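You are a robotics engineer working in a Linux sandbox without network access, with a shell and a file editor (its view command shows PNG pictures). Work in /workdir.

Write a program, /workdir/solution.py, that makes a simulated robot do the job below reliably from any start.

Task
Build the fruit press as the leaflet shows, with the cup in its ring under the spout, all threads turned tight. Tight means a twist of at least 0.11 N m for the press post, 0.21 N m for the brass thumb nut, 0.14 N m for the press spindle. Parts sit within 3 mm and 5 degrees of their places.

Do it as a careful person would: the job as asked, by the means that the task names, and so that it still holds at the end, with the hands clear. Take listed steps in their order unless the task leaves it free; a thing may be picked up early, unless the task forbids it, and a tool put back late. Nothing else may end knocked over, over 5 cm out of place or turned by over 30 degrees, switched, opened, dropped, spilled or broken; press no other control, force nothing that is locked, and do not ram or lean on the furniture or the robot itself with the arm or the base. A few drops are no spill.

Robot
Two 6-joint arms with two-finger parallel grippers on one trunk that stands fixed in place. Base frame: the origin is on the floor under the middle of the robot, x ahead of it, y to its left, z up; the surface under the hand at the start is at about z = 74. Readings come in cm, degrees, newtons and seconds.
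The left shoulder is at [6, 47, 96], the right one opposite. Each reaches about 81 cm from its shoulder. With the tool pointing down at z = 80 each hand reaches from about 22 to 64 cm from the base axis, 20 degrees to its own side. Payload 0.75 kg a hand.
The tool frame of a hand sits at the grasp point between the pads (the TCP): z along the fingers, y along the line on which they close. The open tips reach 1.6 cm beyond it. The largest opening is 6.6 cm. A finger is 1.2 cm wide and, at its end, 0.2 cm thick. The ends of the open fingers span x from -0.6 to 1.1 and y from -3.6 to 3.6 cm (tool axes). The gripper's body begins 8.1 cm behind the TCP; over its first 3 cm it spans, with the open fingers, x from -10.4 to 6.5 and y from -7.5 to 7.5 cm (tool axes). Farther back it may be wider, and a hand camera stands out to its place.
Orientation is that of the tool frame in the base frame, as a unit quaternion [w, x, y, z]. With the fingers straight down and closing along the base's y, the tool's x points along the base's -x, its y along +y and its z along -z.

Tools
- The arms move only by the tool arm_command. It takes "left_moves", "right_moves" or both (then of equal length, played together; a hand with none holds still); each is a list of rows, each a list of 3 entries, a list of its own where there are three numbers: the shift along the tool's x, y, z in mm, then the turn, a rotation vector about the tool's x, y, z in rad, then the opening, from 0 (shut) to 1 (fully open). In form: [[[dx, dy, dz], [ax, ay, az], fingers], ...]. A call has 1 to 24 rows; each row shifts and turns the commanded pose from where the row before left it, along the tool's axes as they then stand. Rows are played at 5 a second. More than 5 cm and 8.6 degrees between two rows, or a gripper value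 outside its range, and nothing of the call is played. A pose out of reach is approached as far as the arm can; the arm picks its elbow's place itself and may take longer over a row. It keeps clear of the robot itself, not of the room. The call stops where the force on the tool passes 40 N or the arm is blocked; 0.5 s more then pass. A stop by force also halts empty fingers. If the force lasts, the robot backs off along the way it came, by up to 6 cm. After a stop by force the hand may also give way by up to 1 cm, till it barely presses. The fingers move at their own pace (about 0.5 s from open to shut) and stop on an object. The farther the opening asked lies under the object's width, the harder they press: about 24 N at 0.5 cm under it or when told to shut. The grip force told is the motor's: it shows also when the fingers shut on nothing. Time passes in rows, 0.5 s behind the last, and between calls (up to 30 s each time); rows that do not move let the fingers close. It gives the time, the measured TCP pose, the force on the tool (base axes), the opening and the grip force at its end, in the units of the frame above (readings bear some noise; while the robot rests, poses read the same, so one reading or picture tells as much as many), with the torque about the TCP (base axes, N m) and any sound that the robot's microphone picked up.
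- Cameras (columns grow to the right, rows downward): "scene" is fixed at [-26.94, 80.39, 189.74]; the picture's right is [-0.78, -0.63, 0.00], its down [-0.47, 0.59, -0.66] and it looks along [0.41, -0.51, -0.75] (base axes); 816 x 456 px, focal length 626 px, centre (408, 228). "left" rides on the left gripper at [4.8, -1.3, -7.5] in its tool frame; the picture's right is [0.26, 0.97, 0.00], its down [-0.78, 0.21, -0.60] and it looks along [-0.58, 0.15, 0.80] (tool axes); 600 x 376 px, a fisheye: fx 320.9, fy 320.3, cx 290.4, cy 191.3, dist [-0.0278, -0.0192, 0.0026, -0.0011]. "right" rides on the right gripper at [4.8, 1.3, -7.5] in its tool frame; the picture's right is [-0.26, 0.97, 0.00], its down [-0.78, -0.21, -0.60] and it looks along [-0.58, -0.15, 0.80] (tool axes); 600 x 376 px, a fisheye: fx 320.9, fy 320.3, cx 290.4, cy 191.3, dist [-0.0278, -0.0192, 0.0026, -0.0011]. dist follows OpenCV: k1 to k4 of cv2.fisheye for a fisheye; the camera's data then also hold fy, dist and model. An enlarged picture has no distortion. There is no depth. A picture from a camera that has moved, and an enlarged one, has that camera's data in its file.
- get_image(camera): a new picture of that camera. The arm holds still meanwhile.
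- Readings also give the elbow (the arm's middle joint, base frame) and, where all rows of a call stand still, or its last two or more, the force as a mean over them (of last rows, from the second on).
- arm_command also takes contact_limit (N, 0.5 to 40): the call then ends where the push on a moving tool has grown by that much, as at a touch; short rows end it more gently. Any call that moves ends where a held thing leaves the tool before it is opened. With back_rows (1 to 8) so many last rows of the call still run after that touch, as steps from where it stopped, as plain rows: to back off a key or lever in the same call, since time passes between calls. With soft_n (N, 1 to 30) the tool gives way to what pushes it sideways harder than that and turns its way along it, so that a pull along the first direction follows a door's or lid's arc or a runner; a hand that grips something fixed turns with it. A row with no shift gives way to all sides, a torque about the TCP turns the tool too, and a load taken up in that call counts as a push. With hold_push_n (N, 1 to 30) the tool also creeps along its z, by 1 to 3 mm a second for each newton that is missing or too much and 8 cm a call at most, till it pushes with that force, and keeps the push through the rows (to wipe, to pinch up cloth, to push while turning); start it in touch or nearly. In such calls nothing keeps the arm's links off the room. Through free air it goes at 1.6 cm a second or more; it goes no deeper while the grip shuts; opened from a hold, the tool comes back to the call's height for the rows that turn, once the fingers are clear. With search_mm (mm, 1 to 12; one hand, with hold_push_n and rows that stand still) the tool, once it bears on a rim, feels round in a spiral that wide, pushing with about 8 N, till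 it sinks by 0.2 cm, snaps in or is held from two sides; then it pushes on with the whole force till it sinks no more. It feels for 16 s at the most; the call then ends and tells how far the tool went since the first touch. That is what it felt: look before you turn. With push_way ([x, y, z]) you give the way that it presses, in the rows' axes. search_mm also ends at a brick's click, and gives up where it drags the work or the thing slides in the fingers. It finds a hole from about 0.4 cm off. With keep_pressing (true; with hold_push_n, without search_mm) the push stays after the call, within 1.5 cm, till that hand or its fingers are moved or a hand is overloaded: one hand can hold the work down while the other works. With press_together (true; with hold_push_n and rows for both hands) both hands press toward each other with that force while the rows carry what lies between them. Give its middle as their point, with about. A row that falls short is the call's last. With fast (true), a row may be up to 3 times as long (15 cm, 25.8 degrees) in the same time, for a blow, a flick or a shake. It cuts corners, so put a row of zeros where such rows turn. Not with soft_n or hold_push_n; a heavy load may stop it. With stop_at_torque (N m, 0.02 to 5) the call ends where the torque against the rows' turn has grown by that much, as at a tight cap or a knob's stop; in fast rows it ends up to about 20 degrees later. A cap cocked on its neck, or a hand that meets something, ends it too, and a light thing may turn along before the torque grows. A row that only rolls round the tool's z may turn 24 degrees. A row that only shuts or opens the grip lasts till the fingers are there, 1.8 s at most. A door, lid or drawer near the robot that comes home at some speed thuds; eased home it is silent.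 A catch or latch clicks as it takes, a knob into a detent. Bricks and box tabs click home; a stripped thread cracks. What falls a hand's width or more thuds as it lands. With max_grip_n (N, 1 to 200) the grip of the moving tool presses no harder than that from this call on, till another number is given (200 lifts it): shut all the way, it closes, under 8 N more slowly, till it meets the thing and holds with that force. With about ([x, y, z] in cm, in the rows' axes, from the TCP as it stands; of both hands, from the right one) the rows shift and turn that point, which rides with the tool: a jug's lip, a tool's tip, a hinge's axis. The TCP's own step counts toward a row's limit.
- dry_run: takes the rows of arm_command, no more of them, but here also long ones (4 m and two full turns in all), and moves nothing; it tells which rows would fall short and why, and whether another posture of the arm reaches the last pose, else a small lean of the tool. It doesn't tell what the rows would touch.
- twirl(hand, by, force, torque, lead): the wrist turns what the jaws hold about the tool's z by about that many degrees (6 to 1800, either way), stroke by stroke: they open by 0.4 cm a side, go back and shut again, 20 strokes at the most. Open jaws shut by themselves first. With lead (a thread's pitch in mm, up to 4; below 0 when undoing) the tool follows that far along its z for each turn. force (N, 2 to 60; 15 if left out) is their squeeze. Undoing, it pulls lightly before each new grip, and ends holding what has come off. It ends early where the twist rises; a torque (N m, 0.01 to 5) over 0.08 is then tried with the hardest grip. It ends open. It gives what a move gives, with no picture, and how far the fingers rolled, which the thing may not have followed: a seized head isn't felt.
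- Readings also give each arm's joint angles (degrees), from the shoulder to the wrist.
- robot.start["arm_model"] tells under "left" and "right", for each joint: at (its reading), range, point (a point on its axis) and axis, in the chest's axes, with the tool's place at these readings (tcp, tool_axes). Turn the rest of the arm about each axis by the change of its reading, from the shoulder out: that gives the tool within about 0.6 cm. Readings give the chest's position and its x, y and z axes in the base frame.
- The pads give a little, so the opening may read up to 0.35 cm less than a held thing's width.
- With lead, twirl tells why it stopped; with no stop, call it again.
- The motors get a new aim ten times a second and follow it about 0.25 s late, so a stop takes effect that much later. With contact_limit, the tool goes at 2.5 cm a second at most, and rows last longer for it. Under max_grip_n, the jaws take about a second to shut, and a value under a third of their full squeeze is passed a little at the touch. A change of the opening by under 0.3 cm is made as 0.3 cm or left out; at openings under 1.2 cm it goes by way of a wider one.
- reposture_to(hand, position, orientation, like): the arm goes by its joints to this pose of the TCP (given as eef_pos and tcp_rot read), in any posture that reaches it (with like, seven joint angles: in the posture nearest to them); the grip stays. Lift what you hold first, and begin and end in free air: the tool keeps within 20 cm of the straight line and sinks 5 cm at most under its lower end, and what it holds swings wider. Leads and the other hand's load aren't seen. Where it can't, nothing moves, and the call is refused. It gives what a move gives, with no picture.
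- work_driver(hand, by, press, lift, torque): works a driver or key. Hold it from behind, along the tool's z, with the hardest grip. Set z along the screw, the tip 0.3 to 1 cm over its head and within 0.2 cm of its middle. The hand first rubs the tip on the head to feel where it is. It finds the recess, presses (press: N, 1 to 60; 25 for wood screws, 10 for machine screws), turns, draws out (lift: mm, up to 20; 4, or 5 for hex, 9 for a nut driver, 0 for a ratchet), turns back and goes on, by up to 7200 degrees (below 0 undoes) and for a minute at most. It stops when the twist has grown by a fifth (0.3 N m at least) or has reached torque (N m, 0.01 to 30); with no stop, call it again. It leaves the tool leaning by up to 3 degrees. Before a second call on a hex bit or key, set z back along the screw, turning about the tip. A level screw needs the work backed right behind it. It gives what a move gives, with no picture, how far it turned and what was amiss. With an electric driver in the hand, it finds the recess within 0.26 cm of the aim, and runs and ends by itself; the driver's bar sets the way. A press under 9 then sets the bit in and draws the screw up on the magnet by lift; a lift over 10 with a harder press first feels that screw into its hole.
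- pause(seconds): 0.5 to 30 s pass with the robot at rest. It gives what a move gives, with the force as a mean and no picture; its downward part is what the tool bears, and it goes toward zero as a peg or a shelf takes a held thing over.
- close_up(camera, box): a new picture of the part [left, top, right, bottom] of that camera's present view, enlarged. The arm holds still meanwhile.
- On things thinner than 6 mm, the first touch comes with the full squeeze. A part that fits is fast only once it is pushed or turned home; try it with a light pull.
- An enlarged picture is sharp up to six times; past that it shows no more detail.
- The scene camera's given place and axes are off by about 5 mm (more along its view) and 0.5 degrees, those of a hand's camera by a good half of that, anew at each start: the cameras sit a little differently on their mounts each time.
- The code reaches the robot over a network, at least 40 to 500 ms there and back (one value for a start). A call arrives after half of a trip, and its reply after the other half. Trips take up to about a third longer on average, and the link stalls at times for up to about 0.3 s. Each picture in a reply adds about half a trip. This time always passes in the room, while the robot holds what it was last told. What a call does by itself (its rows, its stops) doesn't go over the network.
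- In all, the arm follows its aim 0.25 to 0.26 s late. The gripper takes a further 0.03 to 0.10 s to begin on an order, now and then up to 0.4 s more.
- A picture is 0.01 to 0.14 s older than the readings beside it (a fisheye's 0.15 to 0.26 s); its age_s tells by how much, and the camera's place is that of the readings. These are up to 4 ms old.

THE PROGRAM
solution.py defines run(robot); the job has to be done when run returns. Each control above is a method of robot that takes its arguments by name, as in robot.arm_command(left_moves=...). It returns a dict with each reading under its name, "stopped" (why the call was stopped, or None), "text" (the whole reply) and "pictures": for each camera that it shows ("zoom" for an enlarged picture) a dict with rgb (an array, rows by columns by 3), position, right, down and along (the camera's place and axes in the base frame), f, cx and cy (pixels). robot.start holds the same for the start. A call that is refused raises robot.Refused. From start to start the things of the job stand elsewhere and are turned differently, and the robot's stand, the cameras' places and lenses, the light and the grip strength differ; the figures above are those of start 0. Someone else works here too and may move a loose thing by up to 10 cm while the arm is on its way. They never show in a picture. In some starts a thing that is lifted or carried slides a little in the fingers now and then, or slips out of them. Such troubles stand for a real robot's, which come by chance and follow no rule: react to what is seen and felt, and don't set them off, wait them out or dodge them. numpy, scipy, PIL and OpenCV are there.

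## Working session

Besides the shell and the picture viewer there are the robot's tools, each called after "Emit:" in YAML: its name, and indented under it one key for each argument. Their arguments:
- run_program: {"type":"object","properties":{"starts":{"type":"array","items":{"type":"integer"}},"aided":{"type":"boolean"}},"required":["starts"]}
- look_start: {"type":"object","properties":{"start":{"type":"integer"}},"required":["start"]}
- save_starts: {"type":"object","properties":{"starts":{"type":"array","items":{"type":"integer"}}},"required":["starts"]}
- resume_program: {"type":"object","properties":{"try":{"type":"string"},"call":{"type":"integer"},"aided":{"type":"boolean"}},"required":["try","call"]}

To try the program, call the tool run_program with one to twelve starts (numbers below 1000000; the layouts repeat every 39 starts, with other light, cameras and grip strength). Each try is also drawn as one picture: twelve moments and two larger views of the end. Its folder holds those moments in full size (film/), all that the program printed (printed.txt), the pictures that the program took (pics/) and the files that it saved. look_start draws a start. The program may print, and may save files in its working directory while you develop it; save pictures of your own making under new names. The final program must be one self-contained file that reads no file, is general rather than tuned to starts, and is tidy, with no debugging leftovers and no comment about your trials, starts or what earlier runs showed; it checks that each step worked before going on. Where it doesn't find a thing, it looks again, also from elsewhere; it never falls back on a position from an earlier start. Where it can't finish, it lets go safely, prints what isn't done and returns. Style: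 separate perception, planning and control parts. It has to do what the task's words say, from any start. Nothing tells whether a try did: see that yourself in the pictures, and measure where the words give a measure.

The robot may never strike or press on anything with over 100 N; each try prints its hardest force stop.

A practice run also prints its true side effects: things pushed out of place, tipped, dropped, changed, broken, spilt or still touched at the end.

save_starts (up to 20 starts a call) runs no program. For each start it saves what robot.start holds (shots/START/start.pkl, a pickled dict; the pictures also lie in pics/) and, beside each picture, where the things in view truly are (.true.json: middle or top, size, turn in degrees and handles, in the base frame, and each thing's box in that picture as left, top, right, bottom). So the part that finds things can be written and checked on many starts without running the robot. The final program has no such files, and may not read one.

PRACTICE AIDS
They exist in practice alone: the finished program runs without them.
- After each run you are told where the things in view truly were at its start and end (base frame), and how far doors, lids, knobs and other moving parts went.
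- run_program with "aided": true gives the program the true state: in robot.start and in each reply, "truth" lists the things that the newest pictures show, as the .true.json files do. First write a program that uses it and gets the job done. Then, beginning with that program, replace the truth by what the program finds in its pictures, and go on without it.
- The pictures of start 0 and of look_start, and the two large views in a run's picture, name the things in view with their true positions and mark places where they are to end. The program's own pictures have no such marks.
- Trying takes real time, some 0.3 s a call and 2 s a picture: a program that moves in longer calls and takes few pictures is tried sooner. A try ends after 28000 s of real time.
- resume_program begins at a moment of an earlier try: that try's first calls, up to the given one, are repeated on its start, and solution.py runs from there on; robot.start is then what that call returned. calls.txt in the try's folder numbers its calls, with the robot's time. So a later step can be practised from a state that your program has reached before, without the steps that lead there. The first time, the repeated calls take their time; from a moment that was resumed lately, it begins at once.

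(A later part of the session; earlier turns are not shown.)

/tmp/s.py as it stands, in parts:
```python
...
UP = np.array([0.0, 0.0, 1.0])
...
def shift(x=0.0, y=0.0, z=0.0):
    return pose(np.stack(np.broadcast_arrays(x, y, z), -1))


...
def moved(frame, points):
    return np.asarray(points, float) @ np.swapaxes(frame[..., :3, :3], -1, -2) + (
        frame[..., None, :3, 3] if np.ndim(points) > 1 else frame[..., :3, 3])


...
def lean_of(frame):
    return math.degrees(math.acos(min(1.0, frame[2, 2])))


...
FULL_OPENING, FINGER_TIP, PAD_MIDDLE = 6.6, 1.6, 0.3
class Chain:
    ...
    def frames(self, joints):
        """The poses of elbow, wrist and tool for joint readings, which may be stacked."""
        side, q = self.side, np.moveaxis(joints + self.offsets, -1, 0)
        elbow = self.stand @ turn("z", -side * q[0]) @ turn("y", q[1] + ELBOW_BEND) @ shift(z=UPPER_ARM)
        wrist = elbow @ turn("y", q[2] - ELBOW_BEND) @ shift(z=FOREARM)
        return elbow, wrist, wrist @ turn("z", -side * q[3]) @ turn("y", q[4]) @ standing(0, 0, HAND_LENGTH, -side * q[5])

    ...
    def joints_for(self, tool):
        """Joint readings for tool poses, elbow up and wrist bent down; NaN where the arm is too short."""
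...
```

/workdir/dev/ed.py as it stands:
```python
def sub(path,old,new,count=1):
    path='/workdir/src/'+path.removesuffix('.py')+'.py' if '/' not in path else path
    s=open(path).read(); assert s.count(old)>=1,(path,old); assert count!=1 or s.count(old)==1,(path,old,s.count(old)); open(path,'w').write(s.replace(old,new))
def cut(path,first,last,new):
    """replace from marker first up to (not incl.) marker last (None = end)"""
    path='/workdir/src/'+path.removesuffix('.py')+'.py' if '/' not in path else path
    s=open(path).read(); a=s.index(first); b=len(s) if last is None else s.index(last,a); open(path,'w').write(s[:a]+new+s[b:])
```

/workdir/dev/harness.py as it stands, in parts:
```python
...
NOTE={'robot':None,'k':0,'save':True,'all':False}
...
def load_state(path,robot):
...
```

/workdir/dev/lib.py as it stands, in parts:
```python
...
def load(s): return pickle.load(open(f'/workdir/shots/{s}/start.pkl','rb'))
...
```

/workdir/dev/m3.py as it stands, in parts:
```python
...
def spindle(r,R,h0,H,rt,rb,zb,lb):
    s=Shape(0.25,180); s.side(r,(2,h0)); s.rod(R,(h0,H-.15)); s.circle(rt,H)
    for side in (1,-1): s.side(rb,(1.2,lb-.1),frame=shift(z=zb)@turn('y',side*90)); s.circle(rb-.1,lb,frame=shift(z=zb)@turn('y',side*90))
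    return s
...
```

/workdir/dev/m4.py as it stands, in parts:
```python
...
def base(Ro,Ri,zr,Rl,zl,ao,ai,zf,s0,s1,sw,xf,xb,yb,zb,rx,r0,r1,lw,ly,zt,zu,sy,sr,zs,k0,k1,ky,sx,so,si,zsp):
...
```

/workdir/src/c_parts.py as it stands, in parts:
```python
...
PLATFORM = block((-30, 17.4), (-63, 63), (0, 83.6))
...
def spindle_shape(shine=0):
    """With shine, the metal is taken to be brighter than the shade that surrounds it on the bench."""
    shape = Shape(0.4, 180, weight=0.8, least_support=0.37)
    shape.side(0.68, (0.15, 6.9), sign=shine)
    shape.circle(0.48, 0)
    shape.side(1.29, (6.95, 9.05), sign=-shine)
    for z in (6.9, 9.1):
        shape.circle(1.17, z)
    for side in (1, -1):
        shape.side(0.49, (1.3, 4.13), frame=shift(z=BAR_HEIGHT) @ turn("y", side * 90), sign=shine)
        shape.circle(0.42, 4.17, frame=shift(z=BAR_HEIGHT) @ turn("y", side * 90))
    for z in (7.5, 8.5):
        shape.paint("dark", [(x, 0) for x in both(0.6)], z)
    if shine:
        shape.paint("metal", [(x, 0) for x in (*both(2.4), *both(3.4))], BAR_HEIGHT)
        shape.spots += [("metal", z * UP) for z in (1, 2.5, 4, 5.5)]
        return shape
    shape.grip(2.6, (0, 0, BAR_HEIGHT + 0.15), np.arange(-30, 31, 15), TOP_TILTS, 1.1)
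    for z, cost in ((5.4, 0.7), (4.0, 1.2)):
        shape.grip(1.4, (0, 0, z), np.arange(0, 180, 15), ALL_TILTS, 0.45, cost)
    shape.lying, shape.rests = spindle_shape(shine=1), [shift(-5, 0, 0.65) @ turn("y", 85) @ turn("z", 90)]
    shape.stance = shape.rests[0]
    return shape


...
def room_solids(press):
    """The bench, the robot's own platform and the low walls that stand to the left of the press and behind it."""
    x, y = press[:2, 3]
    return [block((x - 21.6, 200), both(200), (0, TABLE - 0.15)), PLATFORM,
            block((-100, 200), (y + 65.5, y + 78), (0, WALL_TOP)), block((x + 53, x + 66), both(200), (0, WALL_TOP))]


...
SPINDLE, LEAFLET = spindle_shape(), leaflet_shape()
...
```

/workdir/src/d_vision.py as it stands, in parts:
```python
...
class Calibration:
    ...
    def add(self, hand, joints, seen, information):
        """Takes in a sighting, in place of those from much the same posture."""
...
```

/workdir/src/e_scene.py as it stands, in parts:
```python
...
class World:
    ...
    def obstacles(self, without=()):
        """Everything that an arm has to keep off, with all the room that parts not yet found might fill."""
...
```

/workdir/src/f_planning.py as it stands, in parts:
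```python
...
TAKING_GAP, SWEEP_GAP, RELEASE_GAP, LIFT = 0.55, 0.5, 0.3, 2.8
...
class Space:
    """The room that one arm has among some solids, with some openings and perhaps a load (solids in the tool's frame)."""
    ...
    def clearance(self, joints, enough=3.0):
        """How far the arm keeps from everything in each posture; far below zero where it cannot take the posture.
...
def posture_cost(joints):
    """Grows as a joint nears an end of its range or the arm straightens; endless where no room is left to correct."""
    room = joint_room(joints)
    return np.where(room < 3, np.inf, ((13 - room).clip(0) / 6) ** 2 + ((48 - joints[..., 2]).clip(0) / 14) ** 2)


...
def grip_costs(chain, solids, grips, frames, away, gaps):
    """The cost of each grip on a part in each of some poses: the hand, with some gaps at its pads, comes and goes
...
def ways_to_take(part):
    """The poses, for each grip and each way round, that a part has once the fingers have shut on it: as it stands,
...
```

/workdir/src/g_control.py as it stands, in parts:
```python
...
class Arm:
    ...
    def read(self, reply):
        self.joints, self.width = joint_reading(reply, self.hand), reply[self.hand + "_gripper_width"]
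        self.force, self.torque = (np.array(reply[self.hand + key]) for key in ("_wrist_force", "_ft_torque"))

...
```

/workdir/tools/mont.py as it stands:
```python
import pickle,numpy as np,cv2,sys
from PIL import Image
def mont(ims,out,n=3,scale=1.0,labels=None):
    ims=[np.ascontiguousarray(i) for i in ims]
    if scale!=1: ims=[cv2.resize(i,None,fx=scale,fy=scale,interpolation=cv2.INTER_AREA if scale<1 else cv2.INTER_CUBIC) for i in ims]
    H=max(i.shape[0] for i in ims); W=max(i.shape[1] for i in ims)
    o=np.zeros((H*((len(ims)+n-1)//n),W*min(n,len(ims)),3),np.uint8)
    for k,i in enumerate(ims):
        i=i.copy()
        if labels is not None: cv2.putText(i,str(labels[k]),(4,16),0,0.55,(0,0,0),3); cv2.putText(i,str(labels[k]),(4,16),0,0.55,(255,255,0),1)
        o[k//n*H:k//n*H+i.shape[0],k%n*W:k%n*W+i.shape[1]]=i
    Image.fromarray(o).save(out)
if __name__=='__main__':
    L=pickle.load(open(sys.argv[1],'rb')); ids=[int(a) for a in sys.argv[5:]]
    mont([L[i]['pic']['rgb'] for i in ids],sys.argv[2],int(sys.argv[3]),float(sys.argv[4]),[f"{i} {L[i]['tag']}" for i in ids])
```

```bash
cd /workdir; sed -n 300,600p src/h_job.py
```

```text
        return seen and gap_between(thought, arm.in_tool)[1] < 7

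    def put_in(self, arm, target, seat):
        """Feeds a load into its seat. Tells whether it went in; if not, it is drawn out again."""
        press, corners, floor = self.world.press, arm.load.shape.corners, seat[2, 3]

        def tool_at(height):
            return press @ shift(z=height - floor) @ seat @ inv(arm.in_tool)

        def height():
            return (inv(press) @ arm.load_pose)[2, 3]

        lead = seat @ standing(0, 0, -0.3, -np.linspace(0, target.lead_in, 10)[1:])
        if target.lead_in:
            self.make_room(arm, arm.chain.joints_for(press @ lead @ inv(arm.in_tool)))
        if height() > target.mouth + 2:
            arm.line(tool_at(target.mouth + 1.1), 0.3)
        above = 0.3 if target.thread else 0.05
        foot = moved(arm.in_tool, corners[corners[:, 2] < 0.5])
        arm.approach(tool_at(target.mouth + above), 0.8 * UP, foot, target.play, loose=UP, sunk=above + 0.35)
        lag, entered = np.clip(height() - target.mouth - above, 0, 0.8), max(target.mouth - 0.3, (target.mouth + floor) / 2)
        for goal in (target.mouth - 0.75, floor - 0.25, floor - 0.7):
            if goal < target.mouth - 0.7:
                arm.line(tool_at(goal - lag) @ arm.bias, 0.22, free=False)
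                note("pushed", goal=goal - floor, lag=lag, at=to_twist(inv(press @ seat) @ arm.load_pose) * [1, 1, 1, 57, 57, 57], force=arm.force)
                if height() > entered or height() < floor + 0.15:
                    break
        if not target.seats[0][2, 3] - 0.35 < height() < min(floor + 0.3, entered):
            arm.line(tool_at(target.mouth + target.hover[2]), 0.25, free=False)
            return False
        if target.lead_in:
            arm.venture(press @ shift(z=-lag) @ lead @ inv(arm.in_tool) @ arm.bias, 0.35, free=False)
            note("led in", at=to_twist(inv(press @ seat) @ arm.load_pose) * [1, 1, 1, 57, 57, 57], force=arm.force, torque=arm.torque)
        return True

    def slide_in(self, arm, target, seat):
        """Sets a load down short of its seat and slides it there. Tells whether it got there; if not, it is drawn back."""
        press = self.world.press
        goal, back = press @ shift(z=-0.1) @ seat @ inv(arm.in_tool), press[:3, :3] @ (target.hover * [1, 1, 0])
        arm.line(pose(back) @ goal, 0.25, free=False)
        arm.line(pose(back / 3) @ goal, 0.25, free=False)
        off = arm.approach(goal, back / 3, [arm.in_tool[:3, 3]], target.play, loose=UP)
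        note("slid", at=to_twist(inv(self.world.press @ seat) @ arm.load_pose) * [1, 1, 1, 57, 57, 57], force=arm.force)
        if off > 0.2:
            arm.line(pose(back) @ goal, 0.25, free=False)
        return off <= 0.2

    def inspect(self, arm, part, doubt):
        """Measures a part that this hand has let go of in the press, and checks that it sits in its place."""
        world, target = self.world, part.target
        for attempt in range(2):
            self.attend(arm, arm.joints, part.pose, part.shape, [self.other(arm).eye] * attempt)
            pictures = self.look_at_seat(part.shape, part.pose)
            seen = self.eyes.measure(part, pictures, world.press @ part.seat, [doubt, 9 * doubt])
            if seen is not None:
                note("placed", part.name, off=to_twist(inv(world.press @ part.seat) @ seen) * [1, 1, 1, 57, 57, 57], at=(inv(world.press) @ seen)[:3, 3], yaw=yaw_of(inv(world.press) @ seen))
            if seen is not None and (attempt or target.holds(part.shape, inv(world.press) @ seen)):
                world.settle(part, seen, target)
                if not part.target:
                    raise Stuck(f"the {part.name} does not sit in its place")
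                return
        raise self.lost(part, "it is not seen in its place")

    def fit_part(self, shape, target):
        """Brings a part of some shape into its seat."""
        eyes = []
        for attempt in range(8):
            arm = next((arm for arm in self.arms.values() if arm.load), None) or self.pick_up(self.world.supply(shape), target)
            part, seat = arm.load, self.choose_seat(arm, target)
            if seat is None or len(eyes) == 4:
                if len(eyes) == 4 or not self.hand_over(arm, target):
                    self.set_down(arm, target)
                eyes = []
            elif self.aim(arm, target, seat, eyes[attempt % 2:]) and (self.slide_in if target.hover[0] else self.put_in)(arm, target, seat):
                arm.relax()
                yaw = yaw_of(inv(self.world.press) @ arm.load_pose)
                self.world.build_in(part, standing(*seat[:3, 3], yaw) if target.thread else target.home, target)
                self.let_go(arm)
                self.inspect(arm, part, spread([0.1, 0.1, 0.3], [2, 2, 3]))
                return
            else:
                eyes.append(self.other(arm).eye)
        raise Stuck(f"the {target.name} does not go in")

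    def stroke(self, arm, sweep, part, degrees, steps=1, **options):
        """Grips a part, turns it by up to some degrees, and swings back open.

        Gives the turn, and the greatest twist at the ends of the steps in which it was made."""
        thread, bearings = part.target.thread, sweep.bearings[:1 + round(degrees / 5)]
        frames = self.world.press @ part.seat @ shift(z=thread.pitch * (bearings - bearings[0]) / 360)
        tools, twists = sweep.tools(frames, bearings), []
        arm.open_to(0)
        if not -0.45 < arm.width - thread.hold.width < 0.25:
            raise self.lost(part, "the fingers that were to turn it missed it")
        for piece in np.array_split(tools[1:], min(steps, len(tools) - 1)):
            through = arm.trace(piece, 1.3 if degrees > SHORT_STROKE else 0.7, free=False, **options)
            twists.append(arm.torque[2])
            if not through:
                break
        reached = gap_between(tools, arm.tool)[1].argmin()
        note("stroke", turned=bearings[0] - bearings[reached], width=arm.width, twist=np.array(twists), off=to_twist(inv(tools[reached]) @ arm.tool)[:3], true=tr(self.robot, 'press post' if thread is POST_THREAD else 'brass thumb nut'))
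        arm.opening = opening_for(thread.hold.width, SWEEP_GAP)
        if not through or steps > 1:
            arm.open_to(arm.opening)
        if not through:
            arm.get_in_step()
        arm.trace(sweep.tools(frames[reached], bearings[reached::-1]), 1.3)
        return bearings[0] - bearings[reached], max(twists)

    def screw_home(self, part, target):
        """Turns a post or a nut, which sits on its thread, down till it is tight.

        Long strokes take it most of the way. In short ones the fingers, which hold more than the twist that is asked
        for, slip on it without being thrown off. The last stroke goes in steps, to read the twist."""
        thread, world, home = target.thread, self.world, target.home
        ends = [world.press @ target.seats[0], world.press @ home]
        sweeps = [plan_sweep(arm.chain, world.obstacles([part]), ends, thread.hold) for arm in self.arms.values()]
        if not any(sweeps):
            raise Stuck(f"no hand can turn the {target.name}")
        sweep = max(sweep for sweep in sweeps if sweep)
        arm = self.arms[sweep.hand]
        note("sweep", sweep.hand, tilt=sweep.tilt, span=np.ptp(sweep.bearings))

        def seat_with(left):
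            return home @ shift(z=thread.pitch * left / 360)

        for attempt in range(4):
            left = np.clip(360 * (part.seat[2, 3] - home[2, 3]) / thread.pitch, 0, 360 * thread.turns)
            long_strokes = attempt < 2 and left > 450
            self.make_room(arm, arm.chain.joints_for(sweep.tools(ends[0], sweep.bearings)))
            arm.opening = opening_for(thread.hold.width, SWEEP_GAP)
            world.build_in(part, seat_with(left), target)
            first = sweep.tools(part.pose, sweep.bearings[0])
            self.go(arm, arm.chain.joints_for(first @ shift(z=-2)))
            arm.line(first, 0.4)
            due, twists = left - 240 if long_strokes else min(1.3 * left + 120, 700), [0, 0]
            while due > 20 and min(twists[-2:]) < FIRM_TWIST:
                if long_strokes:
                    turned, twist = self.stroke(arm, sweep, part, due, stop_at_torque=0.27)
                    due = due if turned > min(due, np.ptp(sweep.bearings)) - 30 else 0
                else:
                    turned, twist = self.stroke(arm, sweep, part, SHORT_STROKE)
                due, left, twists = due - max(turned, 20), max(0, left - turned), twists + [twist]
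                world.build_in(part, seat_with(left), target)
            twist = 0 if long_strokes else self.stroke(arm, sweep, part, SHORT_STROKE, 7)[1]
            self.let_go(arm)
            self.inspect(arm, part, spread([0.03, 0.03, 0.3], [0.2, 0.2, 2]))
            if part.seat[2, 3] - home[2, 3] < 0.06 and twist > 1.25 * thread.twist:
                return
        raise Stuck(f"the {target.name} does not get tight")

    def lean_on(self, arm, crank, foot):
        """Pushes ever harder, square to a bar that has stopped. Tells whether it stands firm.

        The reading of a push holds the joints' friction as far as the push runs along the arm."""
        angle = crank.angle_of(arm.tool, foot)
        for ahead in (-14, 5):
            arm.line(crank.tools(foot, angle + ahead), 0.35, free=False)
        posture, angle = arm.joints, crank.angle_of(arm.tool, foot)
        way, touch = crank.way_at(angle), moved(arm.tool, crank.finger)
        along = abs(way @ turn("z", crank.bearing)[:3, 0])
        for force in np.arange(3, 12 + 8 * along, 2):
            arm.push(crank.finger, force * (way - 0.35 * UP), posture)
            slide = moved(arm.tool, crank.finger) - touch
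            firm = norm(slide[:2]) < 0.9 and slide[2] < 0.7
            note("lean", force=force, F=-arm.force @ way, need=CRANK_PUSH + ARM_FRICTION * along, went=slide @ way, slide=slide, read=arm.force, radius=norm((moved(arm.tool, crank.finger) - foot)[:2]))
            if not firm or arm.stopped or -arm.force @ way > CRANK_PUSH + ARM_FRICTION * along:
                break
        arm.relax()
        return firm

    def push_round(self, arm, crank, foot, start, closing):
        """Makes one stroke of a crank, in small steps if the spindle is closing on the ram. Tells whether it stood firm."""
        step = 10 if closing else 30
        for angle in np.arange(start, crank.span, step):
            goal = min(angle + step, crank.span)
            arm.trace(crank.tools(foot, np.linspace(angle, goal, 4)[1:]), 0.35, free=False)
            reached = crank.angle_of(arm.tool, foot)
            note("push", angle=int(reached), lag=goal - reached, up=(arm.tool - crank.tools(foot, goal))[2, 3], F=-arm.force @ crank.way_at(reached), radius=norm((moved(arm.tool, crank.finger) - foot)[:2]))
            if arm.stopped:
                arm.get_in_step()
            elif goal - reached < (13 if closing else 24) and -arm.force @ crank.way_at(reached) < CRANK_PUSH + ARM_FRICTION:
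                continue
            return self.lean_on(arm, crank, foot)
        return False

    def crank_home(self, part, target):
        """Pushes the spindle's bar round, half a turn at a time, till the spindle bears hard on the ram."""
        world, pitch = self.world, target.thread.pitch
        ends = [(world.press @ seat)[:3, 3] for seat in (target.seats[0], target.home)]
        cranks = [plan_crank(arm.chain, world.obstacles([part]), *ends) for arm in self.arms.values()]
        if not any(cranks):
            raise Stuck(f"no hand can turn the {target.name}")
        crank = max(crank for crank in cranks if crank)
        arm = self.arms[crank.hand]
        note("crank", crank)
        for _ in range(2 * target.thread.turns + 6):
            arm.opening, foot = 0, part.pose[:3, 3]
            start = crank.entry(arm.chain, part.pose)[0]
            bar = start + (crank.first - yaw_of(part.pose) - start) % 180
            self.make_room(arm, arm.chain.joints_for(crank.tools(foot, np.linspace(start, crank.span, 6))))
            self.go(arm, arm.chain.joints_for(crank.HOP @ crank.tools(foot, start)), 1.0)
            arm.line(crank.tools(foot, start), 0.4, free=False)
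            firm = self.push_round(arm, crank, foot, start, part.seat[2, 3] < target.home[2, 3] + 0.5)
            reached = crank.angle_of(arm.tool, foot)
            if not arm.in_step:
                arm.get_in_step()
            arm.line(crank.tools(foot, reached - 8), 0.35, free=False)
            arm.line(crank.HOP @ crank.tools(foot, reached - 8), 0.4)
            turned = max(0, reached + crank.AHEAD - bar)
            world.build_in(part, part.seat @ standing(0, 0, -pitch * turned / 360, -turned), target)
            self.inspect(arm, part, spread([0.05, 0.05, 0.12], [0.7, 0.7, 10]))
            if firm and part.seat[2, 3] < target.home[2, 3] + 0.3:
                arm.opening = FULL_OPENING / 2
                return
        raise Stuck(f"the {target.name} does not get tight")

    def install(self, shape, target):
        """Does one step of the leaflet, or what is left of it."""
        for part in self.world.missing:
            self.find(part, target)
        if not self.world.seated(target):
            self.fit_part(shape, target)
        if target.thread:
            (self.screw_home if target.thread.hold else self.crank_home)(self.world.seated(target), target)

    def free_hands(self):
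        """After some trouble, takes the push off both arms and draws empty hands back from what they are at."""
        for arm in self.arms.values():
            if not arm.in_step:
                arm.get_in_step()
            if not arm.load and (not arm.opening or self.space(arm).clearance(arm.joints[None])[0] < 1):
                arm.relax()
                self.let_go(arm)

    def persist(self, work, *details, attempts=6):
        """Does some work, and after each trouble gets the hands free and takes it up again."""
        for attempt in range(attempts):
            try:
                if attempt:
                    self.free_hands()
                return work(*details)
            except (Stuck, self.robot.Refused) as trouble:
                if isinstance(trouble, Slipped):
                    self.world.lose(trouble.part, trouble.frame)
                if attempt == attempts - 1:
                    raise Stuck(trouble) from trouble
                print(f"Again: {trouble}.")
                note("trouble", trouble)

    def stand_clear(self):
        """Sets down whatever a hand still holds and takes both hands away from the press."""
        for arm in self.arms.values():
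            if arm.load:
                self.set_down(arm)
        for arm in self.arms.values():
            self.park(arm)


def run(robot):
    job, steps = Job(robot), list(STEPS)
    try:
        job.persist(job.wake, attempts=2)
        job.persist(job.survey, attempts=3)
        while steps:
            job.persist(job.install, *steps[0])
            steps.pop(0)
    except Stuck as trouble:
        print(f"Not done, since {trouble}: {', '.join(target.name for _, target in steps)}.")
    try:
        job.persist(job.stand_clear, attempts=3)
    except Stuck as trouble:
        print(f"The hands are not clear of the work, since {trouble}.")
```

```bash
cd /workdir; cat dev/t63.py dev/t78.py dev/t75.py dev/t44.py dev/e30.py dev/e31.py; cat dev/use.sh
```

```text
exec(open('/workdir/dev/lib.py').read())
NOTE['save']=False
B=pickle.load(open('dev/bases.pkl','rb')); LAY=pickle.load(open('dev/layouts.pkl','rb'))
class Cal: pass
def world(s):
    c=Cal(); c.press=standing(*B[s][:2,3],74); c.chains=DRAWN; W=World(c); put_truth(W,LAY[s]); W.surveyed=True; W.leaflet.pose=c.press@shift(25,-28,0)
    W.spindle.pose=W.post_rack.pose@SPINDLE_SEAT@turn('z',90)
    for f in glob.glob('/workdir/runs/035_*start%d'%s)+glob.glob('/workdir/runs/035_*_%d'%s):
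        g=glob.glob(f+'/state/*survey*')
        if g:
            O=load_state(g[0],None).world
            if O.spindle.pose is not None: W.spindle.pose=O.spindle.pose
            if O.leaflet.pose is not None: W.leaflet.pose=O.leaflet.pose
    if os.path.exists('dev/spindles.pkl'): W.spindle.pose=pickle.load(open('dev/spindles.pkl','rb')).get(s,W.spindle.pose)
    return W
def step(W,shape,target):
    out=''; held=None
    for attempt in range(6):
        if held is None:
            pk=plan_pick(W,W.supply(shape),target)
            if not np.isfinite(pk.cost): return out+'NOGRIP'
            out+='%s%.0f'%(pk.hand[0],pk.cost); part=pk.part; held=(pk.hand,pk.grip); W.take_out(part,None)
        hand,grip=held; T=target.within(W.press)
        c=putting_costs(DRAWN[hand],W.obstacles(),shape,[grip],T)[0].min()
        if c<=AWKWARD:
            W.build_in(part,target.home,target); return out+('' if len(out)<3 else '=%.0f'%c)
        o=other_hand(hand); costs=putting_costs(DRAWN[o],W.obstacles(),shape,shape.grips,T).min((1,2))
        met=meeting(DRAWN[hand],DRAWN[o],grip,shape,np.where(costs<AWKWARD-1,costs,np.inf),W.obstacles())
        if met: held=(o,met[2]); out+='>H'; continue
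        spot=plan_rest(W,DRAWN[hand],part,grip,target)
        if spot is None: return out+'NOREST'
        part.pose=spot; held=None; out+='>R%s'%(inv(W.press)@spot)[:2,3].round(0)
    return out+'LOOP'
if __name__=='__main__':
  for s in map(int,sys.argv[1:]):
    W=world(s); r=[]; t0=time.process_time(); worst=0
    for k,(shape,target) in enumerate(STEPS):
        t1=time.process_time(); x=step(W,shape,target); worst=max(worst,time.process_time()-t1)
        if len(x)>2 or x[1]>'3': r.append(f"{target.name.replace('stave at ','s').replace(' degrees','')}:{x}")
        part=W.seated(target)
        if not part: W.build_in(W.supply(shape)[0],target.home,target); part=W.seated(target)
        if target.thread:
            ends=[W.press@target.seats[0],W.press@target.home]
            if target.thread.hold:
                sw=[x for x in [plan_sweep(c,W.obstacles([part]),ends,target.thread.hold) for c in DRAWN.values()] if x]
                if not sw: r.append(target.name+':NOSWEEP')
                elif np.ptp(max(sw).bearings)<90: r.append(target.name+':span%d'%np.ptp(max(sw).bearings))
            else:
                cr=[x for x in [plan_crank(c,W.obstacles([part]),ends[0][:3,3],ends[1][:3,3]) for c in DRAWN.values()] if x]
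                r.append('crank:'+('%s%d'%(max(cr).hand[0],max(cr).tilt) if cr else 'NONE'))
    print(s,B[s][:2,3].round(0),'%ds/%d'%(time.process_time()-t0,worst),' '.join(r),flush=True)
exec(open('/workdir/dev/lib.py').read())
NOTE['save']=False
for path in sys.argv[1:]:
    try: job=load_state(path,None)
    except Exception as e: continue
    W=job.world; f=os.path.dirname(os.path.dirname(path)); n=int(os.path.basename(path).split('_')[0])
    name=os.path.basename(path).split('stuck')[1][:-4]
    shape,target=next((s,t) for s,t in STEPS if t.name.replace('stave at ','s').replace(' degrees','').replace(' ','')==name)
    parts=W.supply(shape)
    if parts[0].pose is None: print(f[-7:],n,'missing'); continue
    t=time.time(); p=plan_pick(W,parts,target); c=moved(parts[0].pose,shape.middle)
    log=read_calls(f); T=[o for e in log[max(0,n-6):n] for o in true_things(e[2]) if shape is STAVE and 'stave' in o['name']]
    o=min(T,key=lambda o:norm(o['centre']-c)) if T else {'centre':c,'tilt':0}
    print(f[-7:],n,p.part.name,'at',c.round(1),'rel',(c-W.press[:3,3]).round(0),'lean %.0f yaw %.0f'%(lean_of(parts[0].pose),yaw_of(parts[0].pose@turn('y',-90))),'err',(c-o['centre']).round(1),o['tilt'],'->',p.hand,'%.1f gap %.2f'%(p.cost,p.gap),'%.1fs'%(time.time()-t))
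exec(open('/workdir/dev/lib.py').read())
NOTE['save']=False
job=load_state(sys.argv[1],None); W=job.world; part=W.spindle
print('press',W.press[:3,3],yaw_of(W.press)); print((inv(W.press)@part.pose).round(2)); 
for p in W.loose: print(p.name,None if p.pose is None else ((inv(W.press)@p.pose)[:3,3].round(1),round(yaw_of(p.pose))))
shape=part.shape; frames=part.pose@shape.symmetries
for hand,chain in W.calibration.chains.items():
    for name,solids in (('all',W.obstacles([part])),('none',[PLATFORM]),('room',room_solids(W.press)),('room+base',room_solids(W.press)+W.base.solids),('room+leaf',room_solids(W.press)+W.leaflet.solids)):
        c=grip_costs(chain,solids,shape.grips,frames,LIFT*UP,(0,TAKING_GAP)); print(hand,name,np.isfinite(c).sum(),c.min())
exec(open('/workdir/dev/lib.py').read())
NOTE['save']=False
def survey_case(folder):
    r,job=replay(folder,''); c=load_case(glob.glob(folder+'/cases/*survey*')[0])
    for p in c['pictures']: p.loads=[]
    return job,c
if __name__=='__main__' and len(sys.argv)>1:
  for folder in sorted(sum((glob.glob('/workdir/runs/'+a) for a in sys.argv[1:]),[])):
    job,c=survey_case(folder); W=job.world; t=time.process_time(); sup={}
    def note(*w,**k):
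        if w[0]=='search': sup[w[1]]=k['support'] or 0
    job.eyes.find_all(c['pictures']) if hasattr(Eyes,'find_all') else [job.eyes.search(p,c['pictures']) for p in W.loose]
    T=World(job.calibration); put_truth(T,c['truth']); out=[]
    for p,q in zip(W.loose,T.loose):
        s='%s %.2f'%(p.name[:6],sup.get(p.name,-1))
        if p.pose is None: s+=' NONE'
        elif q.pose is not None:
            e=norm((p.pose-q.pose)[:3,3]); a=abs(wrapped(yaw_of(p.pose)-yaw_of(q.pose),p.shape.period)) if p.shape.period else 0
            s+=' e%.1f'%e+(' BAD' if e>0.7 or a>4 else '')
        else: s+=' @%.0f,%.0f'%tuple(p.pose[:2,3])
        out.append(s)
    print(folder[-11:],'%.0fs'%(time.process_time()-t),' | '.join(out),flush=True)
    pickle.dump({p.name:p.pose for p in W.loose},open(folder+'/found.pkl','wb'))
import traceback
def tr(robot,name):
    if 'truth' not in robot.last: return None
    o=[o for o in true_things(robot.last) if o['name']==name]
    return (o[0]['centre'],o[0]['yaw'],o[0]['tilt']) if o else None
_run,_install,_survey=run,Job.install,Job.survey
def _timed(f,name):
    def g(job,*a):
        t=job.robot.t; n=name(*a)
        try: f(job,*a)
        except Exception as e:
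            print('\n FAIL',n,job.robot.n,end=' '); save_state(job,'stuck'+n)
            if not isinstance(e,(Stuck,job.robot.Refused)): print(traceback.format_exc()[-1100:])
            raise
        print(n,'%d'%(job.robot.t-t),end='; '); save_state(job,n); note('DONE',n)
    return g
Job.install=_timed(_install,lambda s,t:t.name.replace('stave at ','s').replace(' degrees','').replace(' ',''))
Job.survey=_timed(_survey,lambda:'survey')
def run(robot):
    NOTE['robot']=robot=Logged(robot); t0=time.process_time()
    _run(robot); print('\ncalls',robot.n,'cpu %d'%(time.process_time()-t0))
DROP_LAYOUTS=set(eval(open('/workdir/dev/drop_layouts.txt').read()))
def layout_of(start):
    LAY=pickle.load(open('/workdir/dev/layouts.pkl','rb')); things=true_things(start)
    def d(L): return sum(min(norm(np.subtract(o['centre'],p['centre'])) for p in L) for o in things)
    return min(LAY,key=lambda s:d(LAY[s]))
DROP={'armed':False,'rng':None,'n':0}
_follow=Arm.follow
def _dropping(arm,path,pace=1.0,free=True,**o):
    if DROP['armed'] and arm.load and free and pace==0.8 and len(path)>6:
        DROP['armed']=False; f=DROP['rng'].uniform(0.08,0.8)
        _follow(arm,path[:max(2,int(f*len(path)))],pace,free); p=arm.load_pose
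        note('DROP',arm.load.name,f=f,at=p[:3,3]); DROP['n']=arm.robot.n
        arm.open_to(min(6.6,arm.width+1.0)); arm.open_to(0)
        return _follow(arm,path[int(f*len(path)):],pace,free)
    return _follow(arm,path,pace,free,**o)
def drop_run(robot):
    Arm.follow=_dropping; DROP['rng']=np.random.default_rng(int(abs(robot.start['left_wrist_force'][0])*1000+abs(robot.start['right_wrist_force'][1])*70))
    job=Job(robot); W=job.world
    job.persist(job.wake,attempts=2); job.persist(job.survey,attempts=3)
    def fit(shape,target):
        for part in W.missing: job.find(part,target)
        if not W.seated(target): job.fit_part(shape,target)
    def trial(shape,target):
        for part in W.missing: job.find(part,target)
        arm=next((a for a in job.arms.values() if a.load),None) or job.pick_up(W.supply(shape),target)
        if DROP['armed']: job.go(arm,arm.chain.joints_for(shift(0,0,0)@pose((*(arm.tool[:2,3]*.5+W.press[:2,3]*.5+[-4,0]),100),arm.tool[:3,:3])))
        job.set_down(arm)
    plan=[(fit,*s) for s in STEPS[:5]]+[(fit,*STEPS[k]) for k in (11,12,13)]+[(trial,*STEPS[k]) for k in (10,14,15,17,18)]
    for work,shape,target in plan:
        if robot.t>2500: break
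        DROP['armed']=True; t=robot.t; n=target.name.replace('stave at ','s').replace(' degrees','').replace(' ','')
        try:
            job.persist(work,shape,target,attempts=5); print(n,'%d'%(robot.t-t),end='; '); note('DONE',n)
        except Exception as e:
            print('\n FAIL',n,robot.n,e); note('FAIL',n,e); save_state(job,'stuck'+n); DROP['armed']=False
            if not isinstance(e,Stuck): print(traceback.format_exc()[-700:])
            try: job.persist(job.stand_clear,attempts=2)
            except Exception as e:
                print('no clear',e)
                for a in job.arms.values():
                    if a.load: W.parts.remove(a.load); a.load=None; a.open_to(6)
            for part in list(W.parts):
                if part.last_seen is not None or (part.shape is shape and not part.rack and shape in (STAVE,POST)):
                    part.last_seen=None; part.shape=part.shape.joined([]); 
                    if part.pose is None: W.parts.remove(part)
    job.persist(job.stand_clear,attempts=2)
_full=run
def run(robot):
    if 'truth' in robot.start and layout_of(robot.start) in DROP_LAYOUTS:
        NOTE['robot']=robot=Logged(robot); drop_run(robot); print('\ncalls',robot.n)
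    else: _full(robot)
#!/bin/bash
# dev solution.py = src + harness + given experiment files
cd /workdir; cat src/*.py dev/harness.py "$@" > solution.py; echo "np.set_printoptions(suppress=True,linewidth=200,precision=2)" >> solution.py; python dev/lint.py solution.py
```

```bash
cd /workdir; export OMP_NUM_THREADS=1 OPENBLAS_NUM_THREADS=1; python dev/t75.py runs/038_start69/state/824_stuckspindle.pkl; ls runs/038_start69/ runs/038_start69/show | tail -20; ls shots/30 shots/30/pics
```

```text
press [51.21 15.55 74.  ] 0.40494292424568484
[[-0.95  0.21 -0.25 16.64]
 [-0.25 -0.01  0.97 -9.12]
 [ 0.2   0.98  0.06  0.73]
 [ 0.    0.    0.    1.  ]]
stave rack (array([ 1.7, 27.6,  0. ]), 95)
post rack (array([ -4.2, -35.2,  -0.1]), 92)
hoop (array([-0. , -0. , 14.1]), 0)
ram (array([0.1, 0. , 5.6]), 0)
yoke (array([-0. , -0.1, 18.2]), 90)
cup (array([16. , 39.6,  0. ]), 0)
leaflet (array([ 21.8, -29.2,  -0.1]), 2)
spindle (array([16.6, -9.1,  0.7]), -165)
left all 0 inf
left none 19 0.9577334964362789
left room 0 inf
left room+base 0 inf
left room+leaf 0 inf
right all 0 inf
right none 0 inf
right room 0 inf
right room+base 0 inf
right room+leaf 0 inf
0713_measure_nut2_left.jpg
0713_measure_nut2_right.jpg
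0720_anchor_left.jpg
0721_anchor_right.jpg
0721_measure_nut2_left.jpg
0721_measure_nut2_right.jpg
0793_anchor_left.jpg
0794_anchor_right.jpg
0794_measure_nut2_left.jpg
0794_measure_nut2_right.jpg
0818_anchor_left.jpg
0819_anchor_right.jpg
0819_measure_nut2_left.jpg
0819_measure_nut2_right.jpg
0824_measure_spindle_left.jpg
0829_measure_spindle_left.jpg
0834_measure_spindle_left.jpg
0839_measure_spindle_left.jpg
0844_measure_spindle_left.jpg
0850_measure_spindle_left.jpg
shots/30:
pics
start.pkl

shots/30/pics:
000_left.json
000_left.png
000_left.true.json
000_right.json
000_right.png
000_right.true.json
000_scene.json
000_scene.png
000_scene.true.json
```

View /workdir/runs/038_start69/show/0824_measure_spindle_left.jpg

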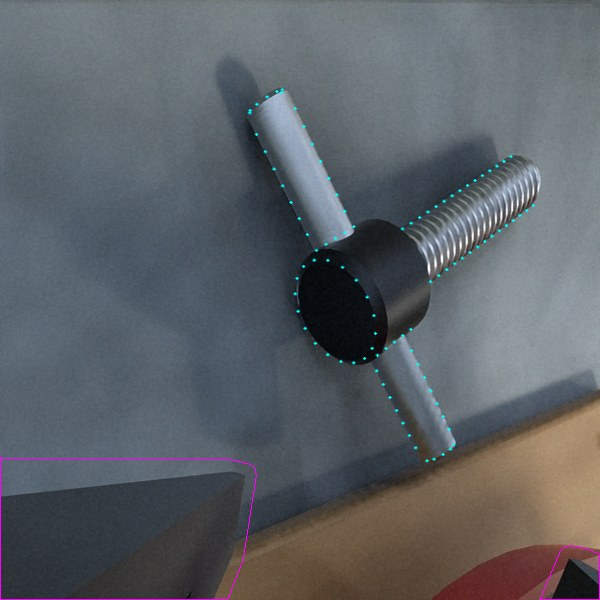

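```bash
cd /workdir; export OMP_NUM_THREADS=1 OPENBLAS_NUM_THREADS=1; cat > dev/t79.py <<'E'
exec(open('/workdir/dev/lib.py').read())
NOTE['save']=False
job=load_state(sys.argv[1],None); W=job.world; part=W.spindle; shape=part.shape
print(len(shape.grips), len(SPINDLE.grips), shape is SPINDLE)
chain=W.calibration.chains['left']
for way in ways_to_take(part):
    r=[]
    for name,solids in (('all',W.obstacles([part])),('none',[PLATFORM]),('room',room_solids(W.press)),('room+base',room_solids(W.press)+W.base.solids)):
        c=grip_costs(chain,solids,shape.grips,way.frames,LIFT*UP,(0,way.gap)); r.append((name,int(np.isfinite(c).sum()),round(float(c.min()),1)))
    print(way.cost,r)
tilts={}
for g in shape.grips:
    z=round(moved(g.tool,(PAD_MIDDLE,0,1.15))[2],1); tilts.setdefault(z,set()).add(round(180-lean_of(g.tool)))
print({z:sorted(t) for z,t in tilts.items()})
E
python dev/t79.py runs/038_start69/state/824_stuckspindle.pkl
```

```text
402 402 True
0 [('all', 0, inf), ('none', 19, 1.0), ('room', 0, inf), ('room+base', 0, inf)]
1.4285714285714286 [('all', 0, inf), ('none', 13, 0.9), ('room', 0, inf), ('room+base', 0, inf)]
1.4285714285714286 [('all', 0, inf), ('none', 21, 1.0), ('room', 0, inf), ('room+base', 0, inf)]
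2.857142857142857 [('all', 0, inf), ('none', 20, 1.0), ('room', 0, inf), ('room+base', 0, inf)]
2.857142857142857 [('all', 0, inf), ('none', 21, 0.9), ('room', 0, inf), ('room+base', 0, inf)]
4.0 [('all', 0, inf), ('none', 21, 1.0), ('room', 0, inf), ('room+base', 0, inf)]
4.0 [('all', 0, inf), ('none', 17, 0.9), ('room', 0, inf), ('room+base', 0, inf)]
{np.float64(7.7): [30, 35, 40], np.float64(7.6): [0, 5, 10, 15, 20, 25], np.float64(7.8): [45, 50, 55], np.float64(7.9): [60, 65], np.float64(5.4): [70, 80, 90, 100, 110, 120, 130], np.float64(4.0): [40, 50, 60, 70, 80, 90, 100, 110, 120, 130]}
```

```bash
cd /workdir; export OMP_NUM_THREADS=1 OPENBLAS_NUM_THREADS=1; cat > dev/t79.py <<'E'
exec(open('/workdir/dev/lib.py').read())
NOTE['save']=False
job=load_state(sys.argv[1],None); W=job.world; part=W.spindle; shape=part.shape
chain=W.calibration.chains['left']
for way in ways_to_take(part)[3:]:
    tools=way.frames@np.array([g.tool for g in shape.grips])[:,None]
    j=chain.joints_for(tools); sp=Space(chain,room_solids(W.press),[1.4,1.4+2*way.gap])
    cl=sp.clearance(j.reshape(-1,6),0.6).reshape(j.shape[:2])
    print('way',way.cost)
    for k,s in zip(*np.nonzero(cl>-0.3)):
        T=tools[k,s]; print(k,s,'clear %.2f'%cl[k,s],j[k,s].round(0),'z',T[:3,2].round(2),'y',T[:3,1].round(2),'pc',posture_cost(j[k,s]).round(1),posture_cost(chain.joints_for(shift(z=2.8)@T)).round(1))
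E
python dev/t79.py runs/038_start69/state/824_stuckspindle.pkl
```

```text
way 2.857142857142857
273 0 clear -0.27 [ 33.  73.  29.  -9.  45. -63.] z [ 0.53 -0.17 -0.83] y [ 0.83 -0.11  0.55] pc inf inf
275 1 clear -0.27 [ 33.  72.  32.  -9.  44. 116.] z [ 0.53 -0.17 -0.83] y [-0.83  0.11 -0.55] pc inf inf
way 2.857142857142857
304 0 clear 0.32 [ 26.  72.  32.  24.  43. -44.] z [ 0.38 -0.46 -0.8 ] y [0.82 0.57 0.06] pc inf inf
way 4.0
124 0 clear -0.23 [ 34.  71.  32. -16.  47. -64.] z [ 0.55 -0.08 -0.83] y [ 0.8  -0.22  0.55] pc inf inf
125 1 clear -0.23 [ 34.  70.  34. -16.  46. 116.] z [ 0.55 -0.08 -0.83] y [-0.8   0.22 -0.55] pc inf inf
way 4.0
304 0 clear 0.31 [ 28.  70.  37.  17.  38. -32.] z [ 0.44 -0.41 -0.8 ] y [0.74 0.68 0.06] pc inf 3.0
322 0 clear 0.05 [ 24.  69.  45.  50.  33. -54.] z [ 0.4  -0.62 -0.67] y [ 0.71  0.67 -0.2 ] pc inf 1.8
```

```bash
cd /workdir; export OMP_NUM_THREADS=1 OPENBLAS_NUM_THREADS=1; python - <<'E'
exec(open('dev/ed.py').read())
sub('c_parts',"for z, cost in ((5.4, 0.7), (4.0, 1.2)):","for z, cost in ((5.4, 0.7), (4.0, 1.2), (2.6, 2.5)):")
E
python dev/t78.py runs/038_start69/state/824_stuckspindle.pkl; ls dev/*.pkl; grep -n "def load_state" -A22 dev/harness.py
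```

```text
start69 824 spindle at [66.7 11.  75. ] rel [16. -5.  1.] lean 87 yaw 105 err [0. 0. 0.] 0 -> left inf gap 0.55 2.5s
dev/Ms.pkl
dev/bases.pkl
dev/fit_cup.pkl
dev/fit_hoop.pkl
dev/fit_rack.pkl
dev/fit_ram.pkl
dev/fit_stave.pkl
dev/fit_yoke.pkl
dev/layouts.pkl
dev/mounts.pkl
dev/sight.pkl
dev/sight2.pkl
60:def load_state(path,robot):
61-    class U(pickle.Unpickler):
62-        def persistent_load(s,k): return STEPS[k][1] if isinstance(k,int) else robot if k=='robot' else Zoom(pickle.load(open('/workdir/shots/0/start.pkl','rb'))['pictures']['left']) if k=='zoom' else globals()[k]
63-    memo={}
64-    def fix(o):
65-        if id(o) in memo: return memo[id(o)]
66-        if isinstance(o,dict) and '__cls' in o:
67-            n=memo[id(o)]=object.__new__(globals()[o['__cls']]); n.__dict__.update({k:fix(v) for k,v in o.items() if k!='__cls'}); return n
68-        if isinstance(o,dict) and '__nt' in o: return globals()[o['__nt']](*map(fix,o['v']))
69-        if isinstance(o,dict): n=memo[id(o)]={}; n.update({k:fix(v) for k,v in o.items()}); return n
70-        if isinstance(o,list): n=memo[id(o)]=[]; n.extend(map(fix,o)); return n
71-        return o
72-    root=U(open(path,'rb')).load(); return fix(root)
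73-def true_things(reply):
74-    t=reply['truth']; t=t.get('scene',t) if isinstance(t,dict) else t
75-    return t['things'] if isinstance(t,dict) else t
76-def put_truth(W,things):
77-    by={}
78-    for o in things: by.setdefault(o['name'],[]).append(o)
79-    for name,p in (('basket hoop',W.hoop),('pressing ram',W.ram),('press yoke',W.yoke),('enamel juice cup',W.cup)):
80-        if name in by: o=by[name][0]; W.put(p,standing(*o['centre'][:2],74,o['yaw']+(0 if name!='basket hoop' else 0)))
81-    if len(by.get('oak stave',[]))==10: W.put(W.stave_rack,standing(*np.mean([o['centre'] for o in by['oak stave']],0)[:2],74,by['oak stave'][0]['yaw']))
82-    if 'press post' in by: o=by['press post'][0]; W.put(W.post_rack,standing(*o['centre'][:2],74,o['yaw'])@shift(10.5))
```

```bash
cd /workdir; export OMP_NUM_THREADS=1 OPENBLAS_NUM_THREADS=1; cat > dev/t79.py <<'E'
exec(open('/workdir/dev/lib.py').read())
NOTE['save']=False
job=load_state(sys.argv[1],None); W=job.world; part=W.spindle; shape=part.shape
chain=W.calibration.chains['left']
for way in ways_to_take(part):
    tools=way.frames@np.array([g.tool for g in shape.grips])[:,None]
    j=chain.joints_for(tools); sp=Space(chain,room_solids(W.press),[1.4,1.4+2*way.gap]); sp2=Space(chain,W.obstacles([part]),[1.4,1.4+2*way.gap])
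    cl=sp.clearance(j.reshape(-1,6),0.6).reshape(j.shape[:2]);cl2=sp2.clearance(j.reshape(-1,6),0.6).reshape(j.shape[:2])
    print('way',way.cost)
    for k,s in zip(*np.nonzero(cl>-0.1)):
        T=tools[k,s]; print(k,s,shape.grips[k].cost,'clear %.2f %.2f'%(cl[k,s],cl2[k,s]),j[k,s].round(0),'z',T[:3,2].round(2),'y',T[:3,1].round(2),'pc',posture_cost(j[k,s]).round(1),posture_cost(chain.joints_for(shift(z=2.8)@T)).round(1))
E
python dev/t79.py runs/038_start69/state/824_stuckspindle.pkl
```

```text
way 0
way 1.4285714285714286
way 1.4285714285714286
way 2.857142857142857
way 2.857142857142857
304 0 1.2 clear 0.32 -3.41 [ 26.  72.  32.  24.  43. -44.] z [ 0.38 -0.46 -0.8 ] y [0.82 0.57 0.06] pc inf inf
494 0 2.5 clear 0.21 -3.62 [ 26.  70.  42.  42.  30. -62.] z [ 0.45 -0.58 -0.69] y [0.82 0.57 0.06] pc inf 2.3
way 4.0
way 4.0
304 0 1.2 clear 0.31 -3.06 [ 28.  70.  37.  17.  38. -32.] z [ 0.44 -0.41 -0.8 ] y [0.74 0.68 0.06] pc inf 3.0
322 0 1.2 clear 0.05 -3.62 [ 24.  69.  45.  50.  33. -54.] z [ 0.4  -0.62 -0.67] y [ 0.71  0.67 -0.2 ] pc inf 1.8
494 0 2.5 clear 0.21 -3.93 [ 28.  67.  47.  34.  23. -48.] z [ 0.52 -0.51 -0.69] y [0.74 0.68 0.06] pc inf 1.3
495 1 2.5 clear 0.22 -3.78 [ 29.  73.  32.  16.  40. 150.] z [ 0.44 -0.41 -0.8 ] y [-0.74 -0.68 -0.06] pc inf inf
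513 0 2.5 clear -0.03 -3.13 [ 25.  72.  38.  46.  35. -48.] z [ 0.4  -0.62 -0.67] y [ 0.71  0.67 -0.2 ] pc inf inf
514 1 2.5 clear -0.04 -2.94 [ 25.  71.  41.  48.  34. 129.] z [ 0.4  -0.62 -0.67] y [-0.71 -0.67  0.2 ] pc inf inf
```

```bash
cd /workdir; export OMP_NUM_THREADS=1 OPENBLAS_NUM_THREADS=1; ls runs | sed 's/_start/ /' | awk '{a[$1]=a[$1]" "$2} END{for(k in a) print k":"a[k]}' | sort | tail -9; cat > dev/t80.py <<'E'
exec(open('/workdir/dev/lib.py').read())
NOTE['save']=False
out={}
for f in sorted(glob.glob('/workdir/runs/0[3-9]*_start*')):
    s=int(f.split('start')[1])%39
    if os.path.exists(f+'/found.pkl'):
        d=pickle.load(open(f+'/found.pkl','rb'))
        if d.get('spindle') is not None: out[s]=d['spindle']
    for g in glob.glob(f+'/state/*_survey*'):
        try: O=load_state(g,None).world
        except Exception as e: continue
        if O.spindle.pose is not None: out[s]=O.spindle.pose
pickle.dump(out,open('dev/spindles.pkl','wb')); print(sorted(set(range(39))-set(out)))
B=pickle.load(open('dev/bases.pkl','rb'))
print({s:tuple(int(v) for v in (out[s][:2,3]-B[s][:2,3]).round()) for s in sorted(out)})
E
python dev/t80.py
```

```text
031: 21 23 26
032: 21 23 26
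033: 21 23 26
034: 0 11 12 16 19 25 29 3 36 38 7 8
035: 0 1 14 2 25 29 34 35 4 5 7 8
036: 0 11 16 19 21 23 25 26 29 34 36 8
037: 0 14 16 17 19 22 30 34 35 36 38 5
038: 44 50 53 55 56 58 61 63 67 69 73 77
039: 101 104 107 111 78 79 80 81 86 88 91 98
[6, 9, 15, 18, 27, 31, 32, 37]
{0: (9, -12), 1: (-25, -12), 2: (13, -46), 3: (3, -48), 4: (12, -10), 5: (4, -11), 7: (-11, -1), 8: (-5, -54), 10: (16, -14), 11: (-7, -47), 12: (1, -49), 13: (-18, -15), 14: (1, -25), 16: (-4, -35), 17: (-23, -40), 19: (16, -43), 20: (3, -51), 21: (-8, -29), 22: (-6, -34), 23: (-7, -30), 24: (7, -39), 25: (-20, -5), 26: (-5, -33), 28: (-7, -58), 29: (-24, -6), 30: (17, -7), 33: (-9, -14), 34: (4, -44), 35: (-19, -12), 36: (-9, -47), 38: (-14, -51)}
```

```bash
cd /workdir; export OMP_NUM_THREADS=1 OPENBLAS_NUM_THREADS=1; (python dev/t63.py $(seq 0 2 38) > /tmp/a.txt 2>&1 &) ; python dev/t63.py $(seq 1 2 38) > /tmp/b.txt 2>&1; sleep 20; cat /tmp/a.txt /tmp/b.txt | sort -n | cut -c1-260
```

```text
0 [41. 10.] 14s/5 spindle:r11>H=0 crank:l5
1 [47.  5.] 10s/2 spindle:r4 crank:l25
2 [46.  3.] 10s/2 spindle:r4 crank:l25
3 [41. -1.] 12s/3 crank:r25
4 [41.  1.] 11s/2 spindle:NOGRIP crank:l25
5 [50. -1.] 14s/3 s-18:l3>H=1 s-54:l3>H=0 s-90:l3>H=0 spindle:NOGRIP crank:r40
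6 [45.  0.] 12s/2 crank:r30
7 [40.  1.] 11s/3 spindle:NOGRIP crank:l20
8 [50.  4.] 8s/2 spindle:NOGRIP crank:l35
9 [52.  0.] 13s/2 s-18:l3>H=1 s-54:l3>H=0 s-90:l3>H=0 crank:r45
10 [46. 17.] 14s/2 hoop:r3>H=0 yoke:r6>H=2 spindle:NOGRIP crank:l0
11 [56.  7.] 11s/2 s-18:l4 yoke:r5>H=3 left nut:r9>R[-19.  -6.]l0=0 right nut:span65 crank:l45
12 [46. 10.] 11s/2 yoke:r4 spindle:NOGRIP crank:l15
13 [47.  5.] 9s/2 crank:l25
14 [55.  6.] 13s/4 yoke:r5>H=3 left nut:r9>R[-19.  -6.]l0=0 right nut:span85 spindle:r7>H=2 crank:l40
15 [47.  9.] 11s/2 yoke:r4 crank:l15
16 [52. 11.] 13s/3 yoke:r5>H=3 left nut:r9>R[-19. -12.]l0=0 right nut:span75 crank:l25
17 [56. 10.] 16s/7 hoop:r3>H=1 right post:span75 left nut:r9>R[-19.  -9.]l0=0 right nut:span25 spindle:NOGRIP crank:l40
18 [46.  5.] 9s/2 crank:l25
19 [52. -5.] 14s/2 s-18:l3>H=0 s-54:l3>H=0 s-90:l3>H=0 s126:l4>H=1 crank:r40
20 [46.  7.] 9s/2 crank:l20
21 [52.  5.] 10s/2 yoke:r4 left nut:r5 crank:l35
22 [56. -5.] 13s/3 s18:l6>H=4 s-18:l4>H=1 s-54:l3>H=1 s-90:l3>H=1 s162:l4>H=1 s126:l4>H=1 s90:l6>H=5 left nut:span80 crank:r45
23 [46.  5.] 9s/2 crank:l25
24 [54. 11.] 14s/3 hoop:r3>H=0 yoke:r5>H=3 left nut:r9>R[-19. -12.]l0=0 right nut:span50 crank:l30
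25 [45. 10.] 12s/3 yoke:r6>H=3 spindle:l4 crank:l15
26 [50. 12.] 11s/2 yoke:l5 crank:l20
27 [42. -0.] 12s/2 crank:r25
28 [53.  0.] 12s/2 s-18:l4>H=1 s-54:l3>H=0 s-90:l3>H=0 spindle:NOGRIP crank:l50
29 [44.  9.] 11s/3 crank:l15
30 [51. 15.] 14s/2 hoop:r3>H=0 yoke:r5>H=3 left nut:l4 spindle:NOGRIP crank:l15
31 [56.  8.] 14s/3 hoop:r4>H=0 yoke:r5>H=3 left nut:r9>R[-19.  -9.]l0=0 right nut:span50 spindle:r5 crank:l40
32 [41. -3.] 13s/3 crank:r20
33 [52. 16.] 12s/2 hoop:r3>H=0 yoke:l4 crank:l15
34 [40. 15.] 11s/2 crank:l0
35 [41.  7.] 11s/3 spindle:l5 crank:l10
36 [41.  4.] 11s/3 spindle:r4 crank:l15
37 [46. 10.] 10s/2 yoke:r4 crank:l15
38 [57. 14.] 9s/1 hoop:r4>H=0 yoke:l4 right nut:span45 spindle:NOGRIP crank:l30 cup:l4
```

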